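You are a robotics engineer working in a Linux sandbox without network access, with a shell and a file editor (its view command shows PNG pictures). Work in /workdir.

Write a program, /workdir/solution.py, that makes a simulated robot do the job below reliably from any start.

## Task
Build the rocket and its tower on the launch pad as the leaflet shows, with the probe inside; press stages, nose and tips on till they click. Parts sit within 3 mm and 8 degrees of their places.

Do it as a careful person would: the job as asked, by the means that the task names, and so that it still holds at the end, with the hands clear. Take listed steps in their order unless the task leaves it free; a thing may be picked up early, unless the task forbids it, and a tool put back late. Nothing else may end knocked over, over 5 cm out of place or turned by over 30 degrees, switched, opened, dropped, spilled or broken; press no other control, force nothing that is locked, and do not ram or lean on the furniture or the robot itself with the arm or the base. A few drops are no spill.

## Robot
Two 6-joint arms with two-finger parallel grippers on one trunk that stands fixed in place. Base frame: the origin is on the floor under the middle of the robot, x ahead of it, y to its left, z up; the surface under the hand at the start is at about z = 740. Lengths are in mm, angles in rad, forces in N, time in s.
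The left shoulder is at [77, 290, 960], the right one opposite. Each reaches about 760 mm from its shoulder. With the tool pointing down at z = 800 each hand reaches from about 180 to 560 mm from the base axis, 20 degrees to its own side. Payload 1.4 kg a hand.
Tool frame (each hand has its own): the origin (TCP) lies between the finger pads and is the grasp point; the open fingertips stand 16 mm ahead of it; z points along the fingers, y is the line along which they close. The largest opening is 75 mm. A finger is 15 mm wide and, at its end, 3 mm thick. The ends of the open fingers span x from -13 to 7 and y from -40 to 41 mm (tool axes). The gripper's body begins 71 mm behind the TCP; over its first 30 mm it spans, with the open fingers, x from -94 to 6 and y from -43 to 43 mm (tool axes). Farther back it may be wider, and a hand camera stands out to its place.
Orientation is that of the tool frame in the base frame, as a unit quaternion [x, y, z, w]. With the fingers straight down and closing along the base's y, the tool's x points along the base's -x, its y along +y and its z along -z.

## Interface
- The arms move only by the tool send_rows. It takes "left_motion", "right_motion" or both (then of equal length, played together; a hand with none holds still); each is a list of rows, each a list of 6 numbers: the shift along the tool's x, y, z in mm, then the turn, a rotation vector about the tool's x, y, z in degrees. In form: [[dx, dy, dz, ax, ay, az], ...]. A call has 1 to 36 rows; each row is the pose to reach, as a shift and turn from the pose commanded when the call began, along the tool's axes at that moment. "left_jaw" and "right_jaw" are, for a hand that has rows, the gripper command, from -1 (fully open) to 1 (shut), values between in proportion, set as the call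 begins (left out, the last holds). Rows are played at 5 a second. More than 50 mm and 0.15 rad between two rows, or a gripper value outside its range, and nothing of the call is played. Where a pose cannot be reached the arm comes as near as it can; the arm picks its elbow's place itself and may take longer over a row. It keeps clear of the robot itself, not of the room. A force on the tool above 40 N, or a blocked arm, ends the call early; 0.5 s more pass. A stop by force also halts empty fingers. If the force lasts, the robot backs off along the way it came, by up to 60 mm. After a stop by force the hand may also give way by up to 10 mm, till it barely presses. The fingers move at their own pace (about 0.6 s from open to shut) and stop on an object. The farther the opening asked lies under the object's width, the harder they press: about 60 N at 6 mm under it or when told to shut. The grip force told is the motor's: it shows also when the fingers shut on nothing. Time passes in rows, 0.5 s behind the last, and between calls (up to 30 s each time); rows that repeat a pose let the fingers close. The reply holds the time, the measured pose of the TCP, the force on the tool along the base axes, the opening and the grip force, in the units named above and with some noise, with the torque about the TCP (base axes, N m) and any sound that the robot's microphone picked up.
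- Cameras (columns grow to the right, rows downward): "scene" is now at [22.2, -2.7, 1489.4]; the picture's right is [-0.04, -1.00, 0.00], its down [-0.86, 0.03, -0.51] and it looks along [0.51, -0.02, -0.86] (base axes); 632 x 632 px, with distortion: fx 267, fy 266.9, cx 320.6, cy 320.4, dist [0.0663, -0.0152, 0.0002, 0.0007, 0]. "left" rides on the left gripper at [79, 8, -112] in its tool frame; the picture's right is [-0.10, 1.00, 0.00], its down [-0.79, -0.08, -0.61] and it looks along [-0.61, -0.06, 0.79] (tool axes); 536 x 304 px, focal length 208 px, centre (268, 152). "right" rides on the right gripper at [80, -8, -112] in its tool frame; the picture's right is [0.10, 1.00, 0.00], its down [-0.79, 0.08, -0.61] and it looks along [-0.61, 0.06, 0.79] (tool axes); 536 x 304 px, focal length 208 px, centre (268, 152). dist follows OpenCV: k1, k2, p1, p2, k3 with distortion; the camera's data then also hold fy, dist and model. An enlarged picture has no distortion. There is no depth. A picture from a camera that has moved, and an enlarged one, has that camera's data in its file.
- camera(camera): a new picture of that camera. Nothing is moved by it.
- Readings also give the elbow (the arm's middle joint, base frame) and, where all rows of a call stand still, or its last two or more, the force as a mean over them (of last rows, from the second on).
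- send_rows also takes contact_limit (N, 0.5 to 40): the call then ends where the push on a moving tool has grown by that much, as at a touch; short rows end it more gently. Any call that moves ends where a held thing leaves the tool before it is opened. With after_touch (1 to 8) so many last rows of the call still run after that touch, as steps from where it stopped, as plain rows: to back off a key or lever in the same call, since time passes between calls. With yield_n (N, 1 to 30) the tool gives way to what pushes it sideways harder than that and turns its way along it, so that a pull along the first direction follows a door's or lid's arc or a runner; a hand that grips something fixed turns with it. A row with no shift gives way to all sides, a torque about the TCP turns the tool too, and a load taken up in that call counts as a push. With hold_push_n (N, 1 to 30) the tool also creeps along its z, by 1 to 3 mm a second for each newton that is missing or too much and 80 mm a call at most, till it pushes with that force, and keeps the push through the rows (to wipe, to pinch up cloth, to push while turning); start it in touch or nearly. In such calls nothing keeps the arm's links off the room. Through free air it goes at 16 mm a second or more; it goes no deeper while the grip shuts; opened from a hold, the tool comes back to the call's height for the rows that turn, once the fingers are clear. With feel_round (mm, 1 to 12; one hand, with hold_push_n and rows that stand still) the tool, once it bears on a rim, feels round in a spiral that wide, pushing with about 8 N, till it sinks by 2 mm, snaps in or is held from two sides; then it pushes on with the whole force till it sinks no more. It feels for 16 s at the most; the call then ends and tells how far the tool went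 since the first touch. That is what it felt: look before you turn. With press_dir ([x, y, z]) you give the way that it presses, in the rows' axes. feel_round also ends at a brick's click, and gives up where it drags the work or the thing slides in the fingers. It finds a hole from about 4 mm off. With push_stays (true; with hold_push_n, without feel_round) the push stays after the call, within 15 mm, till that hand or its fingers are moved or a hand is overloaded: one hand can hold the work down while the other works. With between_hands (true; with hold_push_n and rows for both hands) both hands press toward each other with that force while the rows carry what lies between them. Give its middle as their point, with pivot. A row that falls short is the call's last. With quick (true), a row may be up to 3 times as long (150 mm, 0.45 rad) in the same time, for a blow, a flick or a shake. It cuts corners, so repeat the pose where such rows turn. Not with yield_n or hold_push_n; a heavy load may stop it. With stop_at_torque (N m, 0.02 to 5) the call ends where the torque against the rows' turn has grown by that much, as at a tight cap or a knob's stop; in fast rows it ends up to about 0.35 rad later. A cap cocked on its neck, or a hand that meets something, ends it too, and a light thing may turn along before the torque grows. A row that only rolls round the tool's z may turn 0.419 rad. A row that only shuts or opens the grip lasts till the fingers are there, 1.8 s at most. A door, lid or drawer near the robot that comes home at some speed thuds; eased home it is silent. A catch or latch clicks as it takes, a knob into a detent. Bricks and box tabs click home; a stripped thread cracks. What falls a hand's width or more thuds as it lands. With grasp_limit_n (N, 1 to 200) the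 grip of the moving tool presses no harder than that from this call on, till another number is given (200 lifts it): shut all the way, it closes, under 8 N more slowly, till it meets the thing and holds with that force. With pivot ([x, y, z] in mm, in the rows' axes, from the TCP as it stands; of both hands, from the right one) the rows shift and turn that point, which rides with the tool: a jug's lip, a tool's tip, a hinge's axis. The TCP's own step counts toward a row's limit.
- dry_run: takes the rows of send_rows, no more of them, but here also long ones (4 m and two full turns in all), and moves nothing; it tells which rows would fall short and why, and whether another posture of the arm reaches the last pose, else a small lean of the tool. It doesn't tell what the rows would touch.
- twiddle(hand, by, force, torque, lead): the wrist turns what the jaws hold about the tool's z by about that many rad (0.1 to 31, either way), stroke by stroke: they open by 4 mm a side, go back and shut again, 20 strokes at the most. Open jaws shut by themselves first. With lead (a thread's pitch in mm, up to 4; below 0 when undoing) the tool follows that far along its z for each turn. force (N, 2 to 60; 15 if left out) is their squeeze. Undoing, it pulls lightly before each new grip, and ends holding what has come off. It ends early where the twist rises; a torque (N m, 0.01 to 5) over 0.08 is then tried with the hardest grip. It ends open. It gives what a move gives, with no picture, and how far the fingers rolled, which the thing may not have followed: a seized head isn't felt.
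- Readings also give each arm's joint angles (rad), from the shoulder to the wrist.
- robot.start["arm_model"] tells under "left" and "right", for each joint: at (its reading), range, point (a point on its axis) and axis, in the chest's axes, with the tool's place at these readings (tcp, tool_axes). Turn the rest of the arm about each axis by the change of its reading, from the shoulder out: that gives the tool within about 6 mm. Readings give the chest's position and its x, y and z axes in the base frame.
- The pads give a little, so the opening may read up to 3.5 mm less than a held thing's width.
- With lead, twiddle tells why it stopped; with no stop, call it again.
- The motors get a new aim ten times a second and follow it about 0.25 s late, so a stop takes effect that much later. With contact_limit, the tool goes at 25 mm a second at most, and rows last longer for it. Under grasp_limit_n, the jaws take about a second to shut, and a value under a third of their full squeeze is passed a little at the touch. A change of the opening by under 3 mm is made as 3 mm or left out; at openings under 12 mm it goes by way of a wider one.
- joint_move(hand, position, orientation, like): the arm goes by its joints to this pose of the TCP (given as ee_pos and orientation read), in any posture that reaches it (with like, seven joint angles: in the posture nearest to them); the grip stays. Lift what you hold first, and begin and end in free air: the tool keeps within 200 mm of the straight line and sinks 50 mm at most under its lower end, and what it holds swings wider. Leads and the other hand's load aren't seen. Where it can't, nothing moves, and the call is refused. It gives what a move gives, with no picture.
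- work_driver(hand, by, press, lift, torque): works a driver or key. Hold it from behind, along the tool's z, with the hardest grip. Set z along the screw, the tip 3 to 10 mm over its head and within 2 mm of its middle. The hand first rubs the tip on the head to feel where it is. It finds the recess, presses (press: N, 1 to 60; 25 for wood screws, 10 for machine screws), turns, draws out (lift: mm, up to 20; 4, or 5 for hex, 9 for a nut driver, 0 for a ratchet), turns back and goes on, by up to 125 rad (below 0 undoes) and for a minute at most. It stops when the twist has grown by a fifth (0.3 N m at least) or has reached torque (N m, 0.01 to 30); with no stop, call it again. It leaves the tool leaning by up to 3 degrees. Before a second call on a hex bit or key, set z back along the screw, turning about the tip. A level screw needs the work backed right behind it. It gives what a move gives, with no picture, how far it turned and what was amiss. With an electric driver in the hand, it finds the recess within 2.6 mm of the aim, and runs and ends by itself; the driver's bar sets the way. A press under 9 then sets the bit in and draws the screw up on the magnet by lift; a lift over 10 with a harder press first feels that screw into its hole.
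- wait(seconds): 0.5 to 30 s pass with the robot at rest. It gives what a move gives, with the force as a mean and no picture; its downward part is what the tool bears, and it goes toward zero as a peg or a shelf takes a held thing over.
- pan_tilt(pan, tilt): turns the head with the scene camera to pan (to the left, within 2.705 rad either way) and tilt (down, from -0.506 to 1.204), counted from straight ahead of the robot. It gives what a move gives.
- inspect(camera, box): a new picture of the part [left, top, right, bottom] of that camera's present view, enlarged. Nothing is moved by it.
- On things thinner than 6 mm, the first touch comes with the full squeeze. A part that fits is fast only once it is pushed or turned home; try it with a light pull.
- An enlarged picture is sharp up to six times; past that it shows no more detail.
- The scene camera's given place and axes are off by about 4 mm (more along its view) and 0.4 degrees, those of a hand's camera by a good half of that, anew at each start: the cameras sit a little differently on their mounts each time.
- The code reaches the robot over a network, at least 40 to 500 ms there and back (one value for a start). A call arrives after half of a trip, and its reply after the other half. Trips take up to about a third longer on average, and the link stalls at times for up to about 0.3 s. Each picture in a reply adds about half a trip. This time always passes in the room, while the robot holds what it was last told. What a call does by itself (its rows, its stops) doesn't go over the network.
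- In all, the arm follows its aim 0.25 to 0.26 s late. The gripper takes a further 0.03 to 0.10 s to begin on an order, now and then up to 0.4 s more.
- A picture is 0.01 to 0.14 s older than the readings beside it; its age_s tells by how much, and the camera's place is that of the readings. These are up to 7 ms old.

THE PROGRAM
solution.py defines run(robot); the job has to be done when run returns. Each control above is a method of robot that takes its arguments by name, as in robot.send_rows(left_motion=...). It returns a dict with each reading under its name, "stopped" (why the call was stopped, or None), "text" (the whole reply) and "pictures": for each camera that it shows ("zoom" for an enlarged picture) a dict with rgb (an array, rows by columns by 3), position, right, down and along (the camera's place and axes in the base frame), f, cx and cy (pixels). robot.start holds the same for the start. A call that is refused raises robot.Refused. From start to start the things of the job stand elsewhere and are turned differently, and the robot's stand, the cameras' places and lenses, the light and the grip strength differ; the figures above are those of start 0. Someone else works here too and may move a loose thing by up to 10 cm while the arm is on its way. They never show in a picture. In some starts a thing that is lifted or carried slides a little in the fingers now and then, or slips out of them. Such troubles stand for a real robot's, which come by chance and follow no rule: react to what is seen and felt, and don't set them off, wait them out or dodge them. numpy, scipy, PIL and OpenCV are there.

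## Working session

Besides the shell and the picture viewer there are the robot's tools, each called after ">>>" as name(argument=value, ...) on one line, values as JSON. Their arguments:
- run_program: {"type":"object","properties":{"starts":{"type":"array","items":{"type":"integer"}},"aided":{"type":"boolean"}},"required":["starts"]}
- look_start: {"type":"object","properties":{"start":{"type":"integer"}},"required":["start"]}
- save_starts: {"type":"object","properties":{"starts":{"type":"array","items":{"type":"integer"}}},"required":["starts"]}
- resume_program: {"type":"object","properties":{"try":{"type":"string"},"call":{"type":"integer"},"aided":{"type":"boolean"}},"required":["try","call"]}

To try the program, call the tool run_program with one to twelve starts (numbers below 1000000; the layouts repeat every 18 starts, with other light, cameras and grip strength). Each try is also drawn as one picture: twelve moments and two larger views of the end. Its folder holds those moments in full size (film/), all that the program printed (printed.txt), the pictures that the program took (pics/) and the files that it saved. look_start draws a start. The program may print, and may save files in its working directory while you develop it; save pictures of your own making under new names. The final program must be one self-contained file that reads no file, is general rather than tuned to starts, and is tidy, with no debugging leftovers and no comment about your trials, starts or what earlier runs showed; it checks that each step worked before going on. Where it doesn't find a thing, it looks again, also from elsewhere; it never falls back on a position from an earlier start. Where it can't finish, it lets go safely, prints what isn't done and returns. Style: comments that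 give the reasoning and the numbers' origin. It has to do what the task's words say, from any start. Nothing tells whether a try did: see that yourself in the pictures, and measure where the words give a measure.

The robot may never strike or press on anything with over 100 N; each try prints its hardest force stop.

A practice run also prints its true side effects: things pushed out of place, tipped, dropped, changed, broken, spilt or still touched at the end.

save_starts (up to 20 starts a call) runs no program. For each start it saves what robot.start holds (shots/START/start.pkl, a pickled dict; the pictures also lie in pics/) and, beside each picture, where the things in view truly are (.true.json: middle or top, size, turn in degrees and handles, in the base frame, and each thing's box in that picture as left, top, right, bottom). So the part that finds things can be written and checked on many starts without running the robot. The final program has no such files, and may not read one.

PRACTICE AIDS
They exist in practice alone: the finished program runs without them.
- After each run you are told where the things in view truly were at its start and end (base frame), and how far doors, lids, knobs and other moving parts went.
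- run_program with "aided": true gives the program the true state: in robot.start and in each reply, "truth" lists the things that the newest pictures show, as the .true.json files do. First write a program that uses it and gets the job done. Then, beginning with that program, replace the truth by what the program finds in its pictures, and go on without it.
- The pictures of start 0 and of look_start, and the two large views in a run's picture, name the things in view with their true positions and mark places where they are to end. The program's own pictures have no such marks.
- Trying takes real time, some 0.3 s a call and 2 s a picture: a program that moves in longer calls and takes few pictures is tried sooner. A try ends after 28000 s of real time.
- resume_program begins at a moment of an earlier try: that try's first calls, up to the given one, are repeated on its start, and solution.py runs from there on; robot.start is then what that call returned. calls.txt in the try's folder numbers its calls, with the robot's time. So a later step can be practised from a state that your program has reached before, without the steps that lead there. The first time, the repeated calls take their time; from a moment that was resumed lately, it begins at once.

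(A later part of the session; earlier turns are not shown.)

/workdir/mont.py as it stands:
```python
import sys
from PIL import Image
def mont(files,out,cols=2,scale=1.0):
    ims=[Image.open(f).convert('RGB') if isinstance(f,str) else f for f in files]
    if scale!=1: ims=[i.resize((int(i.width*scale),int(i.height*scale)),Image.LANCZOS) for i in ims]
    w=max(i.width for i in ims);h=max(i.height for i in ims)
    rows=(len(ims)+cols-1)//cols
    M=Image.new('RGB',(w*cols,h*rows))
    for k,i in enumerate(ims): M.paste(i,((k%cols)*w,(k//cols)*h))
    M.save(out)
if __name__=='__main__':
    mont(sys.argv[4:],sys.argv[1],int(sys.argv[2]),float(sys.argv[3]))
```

```bash
cd /workdir && ls -la . src tmp runs && cat kin.py dev.py mk.sh
```

```text
.:
total 104
drwxr-xr-x  9 agent agent 4096 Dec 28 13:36 .
drwxr-xr-x 22 root  root  4096 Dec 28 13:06 ..
drwxr-xr-x  2 agent agent 4096 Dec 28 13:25 __pycache__
-rw-r--r--  1 agent agent 1946 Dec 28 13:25 body.py
-rw-r--r--  1 agent agent 3581 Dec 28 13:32 bundle.py
-rw-r--r--  1 agent agent 2373 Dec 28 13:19 dev.py
-rw-r--r--  1 agent agent 4995 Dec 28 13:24 dims.py
-rw-r--r--  1 agent agent 1901 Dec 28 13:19 kin.py
-rw-r--r--  1 agent agent 1317 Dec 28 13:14 kin_test.py
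-rwxr-xr-x  1 agent agent  138 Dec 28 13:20 mk.sh
-rw-r--r--  1 agent agent  566 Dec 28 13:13 mont.py
drwxr-xr-x  2 agent agent 4096 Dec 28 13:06 pics
drwxr-xr-x 13 agent agent 4096 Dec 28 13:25 runs
drwxr-xr-x 20 agent agent 4096 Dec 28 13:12 shots
-rw-r--r--  1 agent agent 1988 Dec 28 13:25 solution.py
drwxr-xr-x  2 agent agent 4096 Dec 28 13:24 src
drwxr-xr-x  3 agent agent 4096 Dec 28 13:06 start0
-rw-r--r--  1 agent agent  982 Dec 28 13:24 t1.py
-rw-r--r--  1 agent agent 1131 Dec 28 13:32 t2.py
-rw-r--r--  1 agent agent 1705 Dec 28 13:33 t3.py
-rw-r--r--  1 agent agent 1110 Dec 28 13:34 t4.py
-rw-r--r--  1 agent agent  637 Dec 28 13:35 t5.py
-rw-r--r--  1 agent agent  892 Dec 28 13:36 t6.py
drwxr-xr-x  2 agent agent 4096 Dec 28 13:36 tmp
-rw-r--r--  1 agent agent  467 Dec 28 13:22 tools.py

runs:
total 52
drwxr-xr-x 13 agent agent 4096 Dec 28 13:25 .
drwxr-xr-x  9 agent agent 4096 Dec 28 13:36 ..
drwxr-xr-x  4 agent agent 4096 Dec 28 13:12 002_start0
drwxr-xr-x  4 agent agent 4096 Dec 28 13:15 003_start0
drwxr-xr-x  4 agent agent 4096 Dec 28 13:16 004_start0
drwxr-xr-x  4 agent agent 4096 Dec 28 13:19 005_start0
drwxr-xr-x  4 agent agent 4096 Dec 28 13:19 005_start1
drwxr-xr-x  4 agent agent 4096 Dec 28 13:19 005_start2
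drwxr-xr-x  4 agent agent 4096 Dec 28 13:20 005_start3
drwxr-xr-x  4 agent agent 4096 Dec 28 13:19 005_start4
drwxr-xr-x  4 agent agent 4096 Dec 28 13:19 005_start5
drwxr-xr-x  4 agent agent 4096 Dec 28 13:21 006_start0
drwxr-xr-x  4 agent agent 4096 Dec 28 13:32 007_start0

src:
total 28
drwxr-xr-x 2 agent agent 4096 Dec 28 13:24 .
drwxr-xr-x 9 agent agent 4096 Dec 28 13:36 ..
-rw-r--r-- 1 agent agent 1687 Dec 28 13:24 p0_head.py
-rw-r--r-- 1 agent agent 7067 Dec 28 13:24 p1_shapes.py
-rw-r--r-- 1 agent agent 7597 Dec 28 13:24 p3_edges.py

tmp:
total 5388
drwxr-xr-x 2 agent agent    4096 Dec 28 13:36 .
drwxr-xr-x 9 agent agent    4096 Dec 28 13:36 ..
-rw-r--r-- 1 agent agent 2587883 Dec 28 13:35 a.png
-rw-r--r-- 1 agent agent  734007 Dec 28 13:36 cams0.pkl
-rw-r--r-- 1 agent agent  795403 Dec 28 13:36 cams0b.pkl
-rw-r--r-- 1 agent agent    5905 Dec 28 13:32 o0.pkl
-rw-r--r-- 1 agent agent  685981 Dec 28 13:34 v0.pkl
-rw-r--r-- 1 agent agent  686571 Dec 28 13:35 v1.pkl
import numpy as np
from scipy.spatial.transform import Rotation as Rot
def rv(v): return Rot.from_rotvec(v).as_matrix()
def logR(R): return Rot.from_matrix(R).as_rotvec()
def Rx(a): c,s=np.cos(a),np.sin(a); return np.array([[1,0,0],[0,c,-s],[0,s,c]])
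def Ry(a): c,s=np.cos(a),np.sin(a); return np.array([[c,0,s],[0,1,0],[-s,0,c]])
def Rz(a): c,s=np.cos(a),np.sin(a); return np.array([[c,-s,0],[s,c,0],[0,0,1]])
DOWN=np.diag([-1.,1,-1])
SIDE={'left':1,'right':-1}
def tool(yaw,lean=0,roll=0):
    return Rz(np.radians(yaw))@Ry(-np.radians(lean))@Rx(np.radians(roll))@DOWN
def unify(q,side):
    return np.array([-side*q[0],q[1],q[3]-np.pi/2,q[4]-np.pi/2,side*(q[5]-np.pi/2),side*q[6]])
LO=np.array([-2.5,-1.536,-1.536,-3.107,-1.536,-2.059]);HI=np.array([2.5,2.059,1.483,-0.035,1.536,2.059])
def fk(u,side,full=False):
    p=np.array([60.,300*side,960]);R=Rz(u[0]);P=[p];A=[R[:,2]]
    p=p+R@[20,0,0];P.append(p);A.append(R[:,1]);R=R@Ry(u[1])
    p=p+R@[0,0,264];P.append(p);A.append(R[:,1]);R=R@Ry(u[2])
    p=p+R@[245,0,60];P.append(p);A.append(R[:,1]);R=R@Ry(u[3])
    p=p+R@[0,0,-74];P.append(p);A.append(R[:,0]);R=R@Rx(u[4])
    P.append(p);A.append(R[:,2]);R=R@Rz(u[5])
    p=p+R@[-44,0,-166.3]
    if full: return p,R@DOWN,np.array(P),np.array(A)
    return p,R@DOWN
def jac(u,side):
    p,R,P,A=fk(u,side,True)
    return np.vstack([np.cross(A,p-P).T,A.T])
def ik(p,R,side):
    R6=R@DOWN
    w=np.array(p)-R6@[-44,0,-166.3]-[60,300*side,960]
    az=np.arctan2(w[1],w[0]);M=Rz(-az)@R6
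    u5=-np.arcsin(np.clip(M[1,2],-1,1));phi=np.arctan2(M[0,2],M[2,2]);u6=np.arctan2(M[1,0],M[1,1])
    x=np.hypot(w[0],w[1])-20+74*np.sin(phi);z=w[2]+74*np.cos(phi)
    l2=np.hypot(245,60);c=(x*x+z*z-264**2-l2**2)/(2*264*l2)
    if abs(c)>1: return None
    b=np.arccos(c)
    u2=np.arctan2(x,z)-np.arctan2(l2*np.sin(b),264+l2*np.cos(b));u3=b-np.arctan2(245,60)
    return np.array([az,u2,u3,phi-u2-u3,u5,u6])
import sys; sys.path.insert(0,'/workdir')
import numpy as np, time, pickle, os
from kin import *
np.set_printoptions(precision=2,suppress=True,linewidth=170)
class Arm:
    def __init__(s,robot,name):
        s.robot=robot;s.name=name;s.r=robot.start;s.side=SIDE[name];s.log=[]
        s.p,s.R=s.read(robot.start)
    def read(s,r): return np.array(r[s.name+'_ee_pos']),Rot.from_quat(r[s.name+'_orientation']).as_matrix()
    def u(s): return unify(s.r[s.name+'_joint angles'],s.side)
    def torows(s,poses): return [[float(x) for x in list(s.R.T@(p-s.p))+list(np.degrees(logR(s.R.T@R)))] for p,R in poses]
    def line(s,p,R,step=40,ang=0.13):
        d=np.array(p)-s.p;w=logR(s.R.T@R)
        n=max(1,int(np.ceil(max(np.linalg.norm(d)/step,np.linalg.norm(w)/ang))))
        return [(s.p+d*k/n,s.R@rv(w*k/n)) for k in range(1,n+1)]
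    def jline(s,u1):
        u0=ik(s.p,s.R,s.side)
        for n in range(1,37):
            ps=[fk(u0+(u1-u0)*k/n,s.side) for k in range(n+1)]
            if all(np.linalg.norm(a[0]-b[0])<45 and np.linalg.norm(logR(a[1].T@b[1]))<0.14 for a,b in zip(ps,ps[1:])): break
        return ps[1:]
    def play(s,poses,jaw=None,quiet=False,**kw):
        a={s.name+'_motion':s.torows(poses)}
        if jaw is not None: a[s.name+'_jaw']=jaw
        r=s.robot.send_rows(**a,**kw); s.r=r
        s.p,s.R=poses[-1]
        pm,Rm=s.read(r)
        s.log.append((poses,{k:v for k,v in r.items() if k not in('pictures','truth')}))
        if not quiet: print(s.name,'t',r['clock'],'cmd',s.p,'err',pm-s.p,np.degrees(logR(Rm@s.R.T)),'F',r[s.name+'_contact_force'],'w',r[s.name+'_gripper_width'],r[s.name+'_finger_force'],r['stopped'],[l for l in r['text'].split('\n') if not l.startswith(('left','right','chest','head','clock'))])
        return r
    def go(s,p,R=None,jaw=None,step=40,hold=0,**kw):
        if R is None: R=s.R
        ps=s.line(p,R,step)
        return s.play(ps+[ps[-1]]*hold,jaw,**kw)
    def goj(s,u,hold=0,**kw):
        ps=s.jline(np.array(u))
        return s.play(ps+[ps[-1]]*hold,**kw)
def proj(c,P):
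    d=np.atleast_2d(P)-c['position'];x=d@c['right']/(d@c['along']);y=d@c['down']/(d@c['along'])
    if 'dist' in c:
        k1,k2,p1,p2,k3=c['dist'];r2=x*x+y*y;g=1+k1*r2+k2*r2*r2+k3*r2**3
        x,y=x*g+2*p1*x*y+p2*(r2+2*x*x),y*g+p1*(r2+2*y*y)+2*p2*x*y
    return np.stack([c['cx']+c['f']*x,c['cy']+c.get('fy',c['f'])*y],-1)
#!/bin/bash
(echo "import sys; sys.path.insert(0,'/workdir')"; cat $1) > /workdir/solution.py; python3 -m py_compile /workdir/solution.py
```

```bash
cd /workdir && cat src/p0_head.py src/p1_shapes.py src/p3_edges.py
```

```text
import itertools

import cv2
import numpy as np
from scipy.spatial import ConvexHull
from scipy.spatial.transform import Rotation

# ---------------------------------------------------------------------------
# Poses (4 x 4 matrices, mm) and twists (turn in rad, then shift in mm)
# ---------------------------------------------------------------------------

TABLE_Z = 740.0
DEG = np.pi / 180


def pose(R=None, t=(0, 0, 0)):
    T = np.eye(4)
    if R is not None:
        T[:3, :3] = R
    T[:3, 3] = t
    return T


def shift(x, y, z):
    return pose(t=(x, y, z))


def rot(axis, angle):
    """A turn about the x (0), y (1) or z (2) axis."""
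    T = np.eye(4)
    i, j = (axis + 1) % 3, (axis + 2) % 3
    T[i, i] = T[j, j] = np.cos(angle)
    T[j, i] = np.sin(angle)
    T[i, j] = -T[j, i]
    return T


def inverse(T):
    return pose(T[:3, :3].T, -T[:3, :3].T @ T[:3, 3])


def apply(T, points):
    return np.asarray(points, float) @ T[:3, :3].T + T[:3, 3]


def small_pose(twist):
    return pose(Rotation.from_rotvec(twist[:3]).as_matrix(), twist[3:])


def twist_of(T):
    return np.r_[Rotation.from_matrix(T[:3, :3]).as_rotvec(), T[:3, 3]]


def adjoint(T):
    """Takes a twist in the frame T to the same twist in T's parent frame."""
    A = np.zeros((6, 6))
    A[:3, :3] = A[3:, 3:] = T[:3, :3]
    A[3:, :3] = np.cross(T[:3, 3], T[:3, :3].T).T
    return A


def unit(v):
    return v / (np.linalg.norm(v, axis=-1, keepdims=True) + 1e-12)


def wrap(angle, period=2 * np.pi):
    return (angle + period / 2) % period - period / 2


def yaw_of(T):
    return np.arctan2(T[1, 0], T[0, 0])


def on_table(x, y, yaw=0.0):
    return shift(x, y, TABLE_Z) @ rot(2, yaw)


# ---------------------------------------------------------------------------
# Shapes: turned solids and convex blocks, which rays can hit and which have edges
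# ---------------------------------------------------------------------------

# Colours of faces that look up, as the scene camera shows them in neutral light.
# UNKNOWN stands for whatever has no one colour (a lattice, print, the room).
(UNKNOWN, WOOD, WHITE, RED, BLUE, BLACK, YELLOW, NAVY, SILVER, SLATE, GREY, RUBBER) = range(12)
PALETTE = np.array([(0, 0, 0), (160, 112, 72), (220, 220, 220), (170, 35, 38), (38, 88, 182),
                    (48, 46, 49), (212, 175, 40), (32, 38, 66), (170, 170, 176), (88, 90, 100),
                    (115, 115, 121), (48, 47, 48)], float)
EDGE_STEP = 1.6     # mm between the points at which an edge is looked for


def fractions(length):
    n = int(length / EDGE_STEP + 0.37) + 1
    return (np.arange(n) + 0.5) / n


class Turned:
    """A solid of revolution. Its outline runs from the axis at the bottom out, up and back in;
    each (radius, height, colour) gives the colour of the stretch that ends there."""

    def __init__(self, outline, at=(0, 0)):
        self.r, self.z, colour = np.array(outline, float).T
        self.colour = colour[1:].astype(int)
        self.at = np.array([at[0], at[1], 0.0])
        self.dr, self.dz = np.diff(self.r), np.diff(self.z)

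    def fixed_edges(self):
        """Rings where the colour changes or the outline bends by over 20 degrees."""
        slope = np.arctan2(self.dz, self.dr)
        for k in range(1, len(self.dr)):
            if self.colour[k] != self.colour[k - 1] or abs(wrap(slope[k] - slope[k - 1])) > 20 * DEG:
                a = 2 * np.pi * fractions(2 * np.pi * self.r[k])
                c, s = np.cos(a), np.sin(a)
                yield (np.c_[self.r[k] * c, self.r[k] * s, self.z[k] + 0 * a] + self.at,
                       np.c_[-s, c, 0 * a])

    def outline_edges(self, eye):
        """The lines along which the sight from `eye` grazes each conical stretch."""
        e = eye - self.at
        for r, z, dr, dz in zip(self.r, self.z, self.dr, self.dz):
            if dz < 1.5:
                continue
            cos = (r + dr * (e[2] - z) / dz) / (np.hypot(e[0], e[1]) + 1e-9)
            if abs(cos) < 1:
                s = fractions(np.hypot(dr, dz))[:, None]
                for a in np.arctan2(e[1], e[0]) + np.arccos(cos) * np.array([-1, 1]):
                    along = np.array([dr * np.cos(a), dr * np.sin(a), dz])
                    foot = np.array([r * np.cos(a), r * np.sin(a), z]) + self.at
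                    yield foot + s * along, np.tile(unit(along), (len(s), 1))

    def hit(self, eye, rays):
        """For each ray: distance to the first face it meets, that face's normal and its colour."""
        e = eye - self.at
        dx, dy, dw = rays.T[:, :, None]
        r, z, dr = self.r[:-1], self.z[:-1], self.dr
        flat = np.abs(self.dz) < 0.05
        dz = np.where(flat, 1.0, self.dz)
        r0, r1 = r + dr * (e[2] - z) / dz, dr * dw / dz     # the cone's radius along the ray
        a, b = dx * dx + dy * dy - r1 * r1, e[0] * dx + e[1] * dy - r0 * r1
        with np.errstate(invalid='ignore', divide='ignore'):
            root = np.sqrt(b * b - a * (e[0] ** 2 + e[1] ** 2 - r0 * r0))
            t = np.where(flat, (z - e[2]) / dw, (-b - np.sign(dz) * root) / a)
            s = np.where(flat, (np.hypot(e[0] + t * dx, e[1] + t * dy) - r) / (dr + 1e-9),
                         (e[2] + t * dw - z) / dz)
            t = np.where((s >= 0) & (s <= 1) & (t > 0), t, np.inf)
        k = t.argmin(1)
        t = t.min(1)
        out = unit(e[:2] + np.where(np.isfinite(t), t, 0)[:, None] * rays[:, :2])
        return t, unit(np.c_[out * self.dz[k, None], -dr[k]]), self.colour[k]

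    def corners(self):
        a = np.arange(12) * np.pi / 6
        return np.vstack([np.c_[r * np.cos(a), r * np.sin(a), z + 0 * a]
                          for r, z in zip(self.r, self.z)]) + self.at


class Block:
    """The convex hull of some points, in one colour."""

    def __init__(self, points, colour):
        self.points, self.colour = np.array(points, float), colour
        self.hull = ConvexHull(self.points)
        self.planes = np.unique(self.hull.equations.round(5), axis=0)

    def fixed_edges(self):
        """Creases of over 20 degrees."""
        hull, ends = self.hull, []
        for i, others in enumerate(hull.neighbors):
            for j in others[others > i]:
                if hull.equations[i, :3] @ hull.equations[j, :3] < np.cos(20 * DEG):
                    ends.append(sorted(set(hull.simplices[i]) & set(hull.simplices[j])))
        for a, b in self.points[sorted(ends)]:
            s = fractions(np.linalg.norm(b - a))[:, None]
            yield a + s * (b - a), np.tile(unit(b - a), (len(s), 1))

    def outline_edges(self, eye):
        return ()

    def hit(self, eye, rays):
        rate = rays @ self.planes[:, :3].T + 1e-12
        t = -(self.planes[:, :3] @ eye + self.planes[:, 3]) / rate
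        entry = np.where(rate < 0, t, -np.inf)
        t_in, t_out = entry.max(1), np.where(rate > 0, t, np.inf).min(1)
        return (np.where((t_in < t_out) & (t_in > 0), t_in, np.inf),
                self.planes[entry.argmax(1), :3], np.full(len(rays), self.colour))

    def corners(self):
        return self.points


def box(xs, ys, zs, colour, place=np.eye(4)):
    return Block(apply(place, list(itertools.product(xs, ys, zs))), colour)


def prism(outline, zs, colour, place=np.eye(4)):
    return Block(apply(place, [(x, y, z) for x, y in outline for z in zs]), colour)


def square_post(half, z0, z1, bevel, colour):
    """A square peg with a bevelled top."""
    return Block([(sx * h, sy * h, z) for sx in (-1, 1) for sy in (-1, 1)
                  for h, z in ((half, z0), (half, z1 - bevel), (half - bevel, z1))], colour)


QUARTERS = [rot(2, k * np.pi / 2) for k in range(4)]


class Shape:
    """Some solids that move together."""

    def __init__(self, solids):
        self.solids = solids
        self.corners = np.vstack([s.corners() for s in solids])
        self.centre = (self.corners.min(0) + self.corners.max(0)) / 2
        self.radius = np.linalg.norm(self.corners - self.centre, axis=1).max() + 0.5
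        edges = [e for s in solids if np.any(s.colour != UNKNOWN) for e in s.fixed_edges()]
        self.fixed = [np.vstack(part) for part in zip(*edges)] if edges else [np.zeros((0, 3))] * 2

    def edges(self, eye):
        """Points on all edges that may show from `eye`, and the edges' directions there."""
        edges = [self.fixed] + [e for s in self.solids for e in s.outline_edges(eye)]
        return [np.vstack(part) for part in zip(*edges)]

    def hit(self, eye, rays):
        best, normal, colour = self.solids[0].hit(eye, rays)
        for solid in self.solids[1:]:
            t, n, c = solid.hit(eye, rays)
            nearer = t < best
            best[nearer], normal[nearer], colour[nearer] = t[nearer], n[nearer], c[nearer]
        return best, normal, colour


# ---------------------------------------------------------------------------
# Pictures: where a shape's edges should show, and where they do
# ---------------------------------------------------------------------------

class Picture:
    """A picture without distortion; `given` is the camera's pose as the robot reports it."""

    def __init__(self, data):
        self.rgb = np.asarray(data['rgb'], np.float32)
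        self.f = data['f']
        self.centre = np.array([data['cx'], data['cy']]) - 0.5    # as array indices
        self.size = np.array(self.rgb.shape[1::-1])
        axes = np.array([data['right'], data['down'], data['along']]).T
        self.given = pose(Rotation.from_matrix(axes).as_matrix(), data['position'])
        self.blurred = {}

    def pixels(self, points):
        """Pixels of points that are given in the camera's frame."""
        return self.centre + self.f * points[..., :2] / np.maximum(points[..., 2:], 1e-3)

    def rays(self, pixels):
        return unit(np.c_[(pixels - self.centre) / self.f, np.ones(len(pixels))])

    def inside(self, pixels, margin=0):
        return np.all((pixels >= margin) & (pixels <= self.size - 1 - margin), axis=-1)

    def sample(self, pixels, blur=0.6):
        """Colours at an (n, m, 2) array of pixels."""
        if blur not in self.blurred:
            self.blurred[blur] = cv2.GaussianBlur(self.rgb, (0, 0), blur)
        return cv2.remap(self.blurred[blur], pixels.astype(np.float32), None, cv2.INTER_LINEAR,
                         borderMode=cv2.BORDER_REPLICATE)


def cast(things, eye, rays):
    """Follows rays (base frame) into a list of (shape, pose). Gives the distance, the index of
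    the thing met (-1 for none), its colour's name and the colour to be expected in a picture."""
    with np.errstate(divide='ignore'):
        depth = np.where(rays[:, 2] < -0.02, (TABLE_Z - eye[2]) / rays[:, 2], np.inf)
    colour = np.where(np.isfinite(depth), WOOD, UNKNOWN)
    which, upward = np.full(len(rays), -1), np.ones(len(rays))
    for i, (shape, T) in enumerate(things):
        to_centre = apply(T, shape.centre) - eye
        near = np.flatnonzero(to_centre @ to_centre - np.maximum(rays @ to_centre, 0) ** 2 < shape.radius ** 2)
        if len(near):
            t, normal, c = shape.hit(apply(inverse(T), eye), rays[near] @ T[:3, :3])
            first = t < depth[near]
            k = near[first]
            depth[k], which[k], colour[k], upward[k] = t[first], i, c[first], normal[first] @ T[2, :3]
    # The light is soft and from above: walls show about 0.72 of the brightness of tops.
    return depth, which, colour, PALETTE[colour] * (0.72 + 0.28 * upward[:, None])


class Edges:
    """The edge points of things[wanted] that show in a picture, each with the change of colour
    that is expected across it. Rays cast just to both sides of a point tell both."""

    def __init__(self, picture, camera, things, wanted, spacing=3.0):
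        eye, to_camera = camera[:3, 3], inverse(camera)
        found = [(np.zeros((0, 3)),) * 2 + (np.zeros(0, int),) * 2]
        for i in wanted:
            shape, T = things[i]
            centre = apply(to_camera @ T, shape.centre)
            reach = 2 * picture.f * shape.radius / max(centre[2] - shape.radius, 1)
            if centre[2] > -shape.radius and picture.inside(picture.pixels(centre), -reach):
                points, along = shape.edges(apply(inverse(T), eye))
                every = int(spacing * np.linalg.norm(centre) / picture.f / EDGE_STEP) + 1
                index = np.arange(0, len(points), every)
                found.append((points[index], along[index], np.full(len(index), i), index))
        self.picture = picture
        self.points, self.along, self.owner, self.index = (np.concatenate(part) for part in zip(*found))
        self.place(camera, [T for _, T in things])
        self.keep((self.seen[:, 2] > 25) & picture.inside(self.pixel, 2))

        distance = np.linalg.norm(self.seen, axis=1)
        aside = np.maximum(1.2, 0.3 * picture.f / distance)[:, None] * self.normal
        rays = picture.rays(np.vstack([self.pixel - aside, self.pixel + aside])) @ camera[:3, :3].T
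        depth, which, colour, rgb = (a.reshape(2, len(distance), *a.shape[1:]) for a in cast(things, eye, rays))
        slack = 1.0 + 7.0 * distance / picture.f + 0.035 * distance * (picture.f > 0) * 0.6
        own = (which == self.owner) & (np.abs(depth - distance) < slack)
        self.contrast, self.sides = rgb[1] - rgb[0], np.moveaxis(rgb, 0, 1)
        self.colours = colour.T
        self.keep(own.any(0) & (depth > distance - slack).all(0) & (colour != UNKNOWN).all(0)
                  & (np.linalg.norm(self.contrast, axis=1) > 20))

    def keep(self, mask):
        for name, value in list(vars(self).items()):
            if isinstance(value, np.ndarray):
                setattr(self, name, value[mask])

    def place(self, camera, poses):
        """Projects the points for these poses of the camera and the things."""
        T = (inverse(camera) @ np.array(poses))[self.owner]
        self.seen = np.einsum('nij,nj->ni', T[:, :3, :3], self.points) + T[:, :3, 3]
        ahead = self.seen + 0.1 * np.einsum('nij,nj->ni', T[:, :3, :3], self.along)
        self.pixel = self.picture.pixels(self.seen)
        self.normal = unit(self.picture.pixels(ahead) - self.pixel)[:, ::-1] * [-1, 1]

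    def jacobian(self):
        """Pixels across the edge for a twist of its thing, taken in the camera's frame."""
        n, p = self.normal, self.seen
        g = np.c_[n, -(n * p[:, :2]).sum(1) / p[:, 2]] * self.picture.f / p[:, 2:]
        return np.c_[np.cross(p, g), g]

    def strength(self, change):
        """How much (n, m, 3) changes of colour look like the expected ones, from 0 to 1."""
        size = np.linalg.norm(self.contrast, axis=1)[:, None]
        along = np.maximum(np.einsum('nmc,nc->nm', change, self.contrast) / size, 0)
        alike = along / (np.linalg.norm(change, axis=2) + 1.0)
        return along * alike ** 2 / (along + 0.25 * size + 4)

    def match(self, reach):
        """Looks across each edge up to `reach` px. Gives the offset to the likeliest step of
        colour, and that step's strength."""
        step = 0.5 if reach <= 4 else 1.0 if reach <= 10 else 2.0
        s = np.arange(-int(reach / step) - 3, int(reach / step) + 4) * step
        line = self.pixel[:, None] + s[:, None] * self.normal[:, None]
        tangent = max(1.0, step) * (self.normal[:, ::-1] * [1, -1])[:, None]
        colour = sum(self.picture.sample(line + k * tangent, max(0.6, step * 0.7)) for k in (-1, 0, 1)) / 3
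        change, s = colour[:, 4:] - colour[:, :-4], s[2:-2]
        steep = np.einsum('nmc,nc->nm', change, self.contrast)
        peak = (steep[:, 1:-1] >= steep[:, :-2]) & (steep[:, 1:-1] > steep[:, 2:])
        strength = self.strength(change)[:, 1:-1] * peak * self.picture.inside(line[:, 3:-3], 1)
        k = (strength * np.exp(-0.5 * (s[1:-1] / reach) ** 2)).argmax(1)
        rows = np.arange(len(k))
        a, b, c = (steep[rows, k + j] for j in range(3))
        return s[k + 1] + step * np.clip(0.5 * (a - c) / (a - 2 * b + c - 1e-9), -0.5, 0.5), strength[rows, k]

    def score(self, pixels, width):
        """Mean strength of the edges when they are put at (n, m, 2) pixels, for each of the m."""
        aside = width * self.normal[:, None]
        blur = max(0.6, round(0.6 * width, 1))
        change = self.picture.sample(pixels + aside, blur) - self.picture.sample(pixels - aside, blur)
        return (self.strength(change) * self.picture.inside(pixels)).mean(0)
```

```bash
cd /workdir && cat dims.py bundle.py tools.py
```

```text
import json,os
exec(open('/workdir/src/p0_head.py').read());exec(open('/workdir/src/p1_shapes.py').read());exec(open('/workdir/src/p3_edges.py').read())
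D=dict(padx=73,pady0=-73,pady1=112,padh=10,base=1.5,pin=33.2,pinr=4,pinh=26,peg=6,pegh=22,socky=90,socko=16.5,socki=12.5,sockh=25,
 nozr0=20,nozr1=16,nozh=12,tailh=60,stud=13,slot0=13.4,slot1=20.6,slotw=4.4,gap=2.5,slotz=20,
 lth=47,b0=30,b1=35.5,b2=37,b3=42.5,lstud=13,
 colh0=10,colr=20,colh=23,cstud=8,
 uth=30,ub0=21,ub1=26,ustud=16.5,cup=11.6,cupz=30,
 prh=21,pb0=11,pb1=16.5,prc=26,prn=3,prd=7,prz=29.5,
 bor0=11,bor1=10.5,bnz=12,bb0=53,bb1=59,bh=66,bstud=7,
 tr0=12,tz0=10,tr1=10.2,tz1=16.5,tr2=6.5,tz2=22,th=28,
 nz0=20,nr1=18.5,nz1=26,nr2=15,nz2=36,nr3=9,nz3=47,nr4=3,nz4=55,
 barx=7,fin1=14,finz=9,fint=2,finh=39.5,
 rx0=-25,rx1=25,ry=72,rh=6,railx0=-10,railx1=22,raili=2.4,railo=5.4,railh=14,
 tb=12,tt0=136,tt1=144,tp=5,tpost=3,
 ah=11,ab=7,abh=10,ahole=5.4,as0=41,asw=4,asp=9)
if os.path.exists('/workdir/dims.json'): D.update(json.load(open('/workdir/dims.json')))
def stud(r,z0,z1,c,b=1.0): return [(r,z0,c),(r,z1-b,c),(r-b,z1,c),(0,z1,c)]
def build(name,D):
    d=type('d',(),D)
    if name=='pad':
        S=[box((-d.padx,d.padx),(d.pady0,d.pady1),(d.base,d.padh),SLATE),box((-d.padx,d.padx),(d.pady0,d.pady1),(0,d.base),UNKNOWN),square_post(d.peg,d.padh,d.pegh,1,SLATE)]
        S+=[Turned([(0,d.padh,0)]+stud(d.pinr,d.padh,d.pinh,SLATE),apply(Q,[d.pin,d.pin,0])) for Q in QUARTERS]
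        S+=[box((d.socki,d.socko),(-d.socko,d.socko),(d.padh,d.sockh),SLATE,shift(0,d.socky,0)@Q) for Q in QUARTERS]
    if name=='tail':
        S=[Turned([(0,0,0),(d.nozr0,0,BLACK),(d.nozr1,d.nozh,BLACK),(24,d.nozh,WHITE),(24,d.slotz,WHITE),(d.stud,d.slotz,WHITE)]+stud(d.stud,d.tailh,68,WHITE)[1:])]
        for Q in QUARTERS:
            a=np.linspace(np.arcsin(d.slotw/24),np.pi/2-np.arcsin(d.slotw/24),12)
            S.append(prism(list(24*np.c_[np.cos(a),np.sin(a)])+[(d.slot0,d.slotw),(d.slotw,d.slot0)],(d.slotz,d.tailh),WHITE,Q))
            for s in (-1,1): S.append(prism([(d.slot1,s*d.gap),(np.sqrt(576-d.gap**2),s*d.gap),(np.sqrt(576-d.slotw**2),s*d.slotw),(d.slot1,s*d.slotw)],(d.slotz,d.tailh-1.5),WHITE,Q))
        S.append(prism([apply(Q,[d.slot0,s*d.slotw,0])[:2] for Q in QUARTERS for s in(-1,1)],(d.slotz,d.tailh),WHITE))
    if name=='lower':
        S=[Turned([(0,0,0),(24,0,WHITE),(24,d.b0,WHITE),(24,d.b1,RED),(24,d.b2,WHITE),(24,d.b3,RED),(24,d.lth,WHITE)]+stud(d.lstud,d.lth,55,WHITE))]
    if name=='collar':
        S=[Turned([(0,0,0),(24,0,BLACK),(24,d.colh0,BLACK),(d.colr,d.colh,BLACK)]+stud(d.cstud,d.colh,31,BLACK))]
    if name=='upper':
        S=[Turned([(0,0,0),(20,0,BLUE),(20,d.ub0,BLUE),(20,d.ub1,WHITE),(20,d.uth,BLUE)]+stud(d.ustud,d.uth,38,BLUE)[:3]+[(d.cup+1,38,BLUE),(d.cup,37,BLUE),(d.cup,d.cupz,BLUE),(0,d.cupz,BLUE)])]
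    if name=='probe':
        S=[Turned([(0,0,0),(11,0,YELLOW),(11,d.pb0,YELLOW),(11,d.pb1,NAVY),(11,d.prh,YELLOW),(d.prn,d.prc,YELLOW),(d.prd,d.prz,SILVER),(d.prd,31,SILVER),(0,31,SILVER)])]
    if name=='booster':
        S=[Turned([(0,0,0),(d.bor0,0,BLACK),(d.bor1,d.bnz,BLACK),(12,d.bnz,BLUE),(12,d.bb0,BLUE),(12,d.bb1,WHITE),(12,d.bh,BLUE)]+stud(d.bstud,d.bh,74,BLUE))]
    if name=='tip':
        S=[Turned([(0,0,0),(d.tr0,0,RED),(d.tr0,d.tz0,RED),(d.tr1,d.tz1,RED),(d.tr2,d.tz2,RED),(1,d.th,RED),(0,d.th,RED)])]
    if name=='nose':
        S=[Turned([(0,15,0),(17,15,WHITE),(17,0,WHITE),(20,0,WHITE),(20,d.nz0,WHITE),(d.nr1,d.nz1,WHITE),(d.nr2,d.nz2,WHITE),(d.nr3,d.nz3,RED),(d.nr4,d.nz4,RED),(0.5,57,RED),(0,57,RED)])]
    if name=='fin':
        S=[box((0,d.barx),(-4,4),(0,d.finh),RED),Block([(x,y,z) for x,z in[(d.barx,0),(46,0),(46,d.finz),(d.fin1,d.finh),(d.barx,d.finh)] for y in(-d.fint,d.fint)],RED)]
    if name=='rack':
        S=[box((d.rx0,d.rx1),(-d.ry,d.ry),(0,d.rh),GREY)]+[box((d.railx0,d.railx1),(y+s*d.raili,y+s*d.railo),(d.rh,d.railh),GREY) for y in(-54,-18,18,54) for s in(-1,1)]
    if name=='tower':
        S=[box((-12,12),(-12,12),(0,d.tb),YELLOW),box((-12,12),(-12,12),(d.tt0,d.tt1),YELLOW),square_post(d.tp,d.tt1,154,1,YELLOW),box((-11.5,11.5),(-11.5,11.5),(d.tb,d.tt0),UNKNOWN)]+[box((12-d.tpost,12),(12-d.tpost,12),(d.tb,d.tt0),YELLOW,Q) for Q in QUARTERS]
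    if name=='arm':
        S=[box((d.ahole,d.ah),(-d.ah,d.ah),(0,13),YELLOW,Q) for Q in QUARTERS]
        xs=[d.ah]+[d.as0+k*d.asp+j*d.asw for k in range(3) for j in(0,1)]+[66]
        S+=[box(xs[k:k+2],(-d.ab,d.ab),(0,d.abh),BLACK if k%2 else YELLOW) for k in range(7)]
    return Shape(S)
def overlay(pic,cam,things,wanted=None,scale=1,E=None):
    if E is None: E=Edges(pic,cam,things,range(len(things)) if wanted is None else wanted)
    im=cv2.resize(pic.rgb.astype('u1'),None,fx=scale,fy=scale,interpolation=cv2.INTER_CUBIC)
    off,st=E.match(2.5) if len(E.pixel) else ([],[])
    for p,o,s in zip(E.pixel,off,st):
        cv2.circle(im,tuple(np.round(((p+.5)*scale-.5)*4).astype(int)),4,(0,255,0) if s>.2 and abs(o)<1.2 else (255,0,255),-1,cv2.LINE_AA,2)
    return im
from tools import *
from dims import *
import pickle,time
from mont import mont
np.set_printoptions(precision=2,suppress=True,linewidth=170)
def coarse(pic,cam,things,wanted,px=30,rolls=(0,),width=2.0,step=2):
    """search camera turn"""
    E=Edges(pic,cam,things,wanted,spacing=6)
    if len(E.pixel)<10: return cam,0
    g=np.arange(-px,px+.1,step)/pic.f
    W=np.array([(a,b,r) for a in g for b in g for r in rolls])
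    Rm=Rotation.from_rotvec(W).as_matrix()
    sc=np.concatenate([E.score(pic.pixels(np.einsum('mji,nj->nmi',Rm[i:i+4000],E.seen)),width) for i in range(0,len(Rm),4000)])
    k=sc.argmax()
    return cam@pose(Rm[k]),sc[k]
def solve(views,objs,D,free_dims=(),reaches=(8,4,3,2,2),verbose=False):
    """views: dict(pic,cam,sig(6) or None,group,wanted); objs: list of [name,T,sig(6)]"""
    groups=sorted(set(v['group'] for v in views if v['sig'] is not None))
    no=6*len(objs);nd=len(free_dims);n=no+nd+6*len(groups)
    sig=np.ones(n)*3.0
    for i,o in enumerate(objs): sig[6*i:6*i+6]=np.array(o[2])+1e-7
    for v in views:
        if v['sig'] is not None: k=no+nd+6*groups.index(v['group']);sig[k:k+6]=v['sig']
    tot=np.zeros(n)
    names=set(o[0] for o in objs)
    for reach in reaches:
        sh={k:build(k,D) for k in names};things=[(sh[o[0]],o[1]) for o in objs]
        pert={}
        for j,d in enumerate(free_dims):
            D2=dict(D);D2[d]+=1e-3
            for k in names:
                if (k,d) in DEP and not DEP[k,d]: continue
                s=build(k,D2);DEP[k,d]=not(s.corners.shape==sh[k].corners.shape and np.allclose(s.corners,sh[k].corners,atol=1e-6,rtol=0))
                if DEP[k,d]: pert[k,j]=s
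        H=np.diag(1/sig**2);b=-tot/sig**2
        for v in views:
            pic,cam=v['pic'],v['cam']
            E=Edges(pic,cam,things,v.get('wanted',range(len(objs))))
            if len(E.pixel)==0: v['stat']=(0,0,0);continue
            off,st=E.match(reach);J=E.jacobian()
            s=max(0.35,reach/4);w=st/(1+(off/s)**2)**2/s**2/4*(st>0.1)
            A=np.zeros((len(off),n))
            for i in set(E.owner):
                m=E.owner==i;T=inverse(cam)@objs[i][1]
                A[m,6*i:6*i+6]=J[m]@adjoint(T)
                eye=inverse(T)[:3,3];p0=None
                for (k,j),s2 in pert.items():
                    if k!=objs[i][0]: continue
                    if p0 is None: p0=sh[k].edges(eye)[0]
                    p1=s2.edges(eye)[0]
                    if len(p1)!=len(p0): continue
                    dp=(p1-p0)[E.index[m]]/1e-3
                    dp[np.linalg.norm(dp,axis=1)>20]=0
                    A[m,no+j]=(J[m,3:]*(dp@T[:3,:3].T)).sum(1)
            if v['sig'] is not None: k=no+nd+6*groups.index(v['group']);A[:,k:k+6]=-J
            H+=A.T@(A*w[:,None]);b+=A.T@(w*off)
            g=(st>.2)&(abs(off)<1.2);v['stat']=(len(off),round(g.mean(),2),round(off[g].std(),2) if g.any() else 0)
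        dx=np.linalg.solve(H,b);tot+=dx
        for i,o in enumerate(objs): o[1]=o[1]@small_pose(dx[6*i:6*i+6])
        for j,d in enumerate(free_dims): D[d]+=dx[no+j]
        for v in views:
            if v['sig'] is not None: k=no+nd+6*groups.index(v['group']);v['cam']=v['cam']@small_pose(dx[k:k+6])
    sd=np.sqrt(np.diag(np.linalg.inv(H)))
    if verbose: print(' '.join('%s=%.2f(%.2f)'%(d,D[d],sd[no+j]) for j,d in enumerate(free_dims)))
    return sd
DEP={}
def show(views,objs,D,out='tmp/a.png',cols=3,scale=1):
    sh={o[0]:build(o[0],D) for o in objs}
    mont([Image.fromarray(overlay(v['pic'],v['cam'],[(sh[o[0]],o[1]) for o in objs],v.get('wanted'),scale)) for v in views],out,cols)
import json, glob, numpy as np, cv2
from PIL import Image
def load(path):
    path=path[:-4] if path.endswith('.png') else path
    c=json.load(open(path+'.json'))
    c={k:(np.array(v,float) if isinstance(v,list) else v) for k,v in c.items()}
    c['rgb']=np.array(Image.open(path+'.png').convert('RGB'))
    return c
def back(c,u,v,z):
    d=c['along']+c['right']*(u-c['cx'])/c['f']+c['down']*(v-c['cy'])/c['f']
    return c['position']+d*(z-c['position'][2])/d[2]
```

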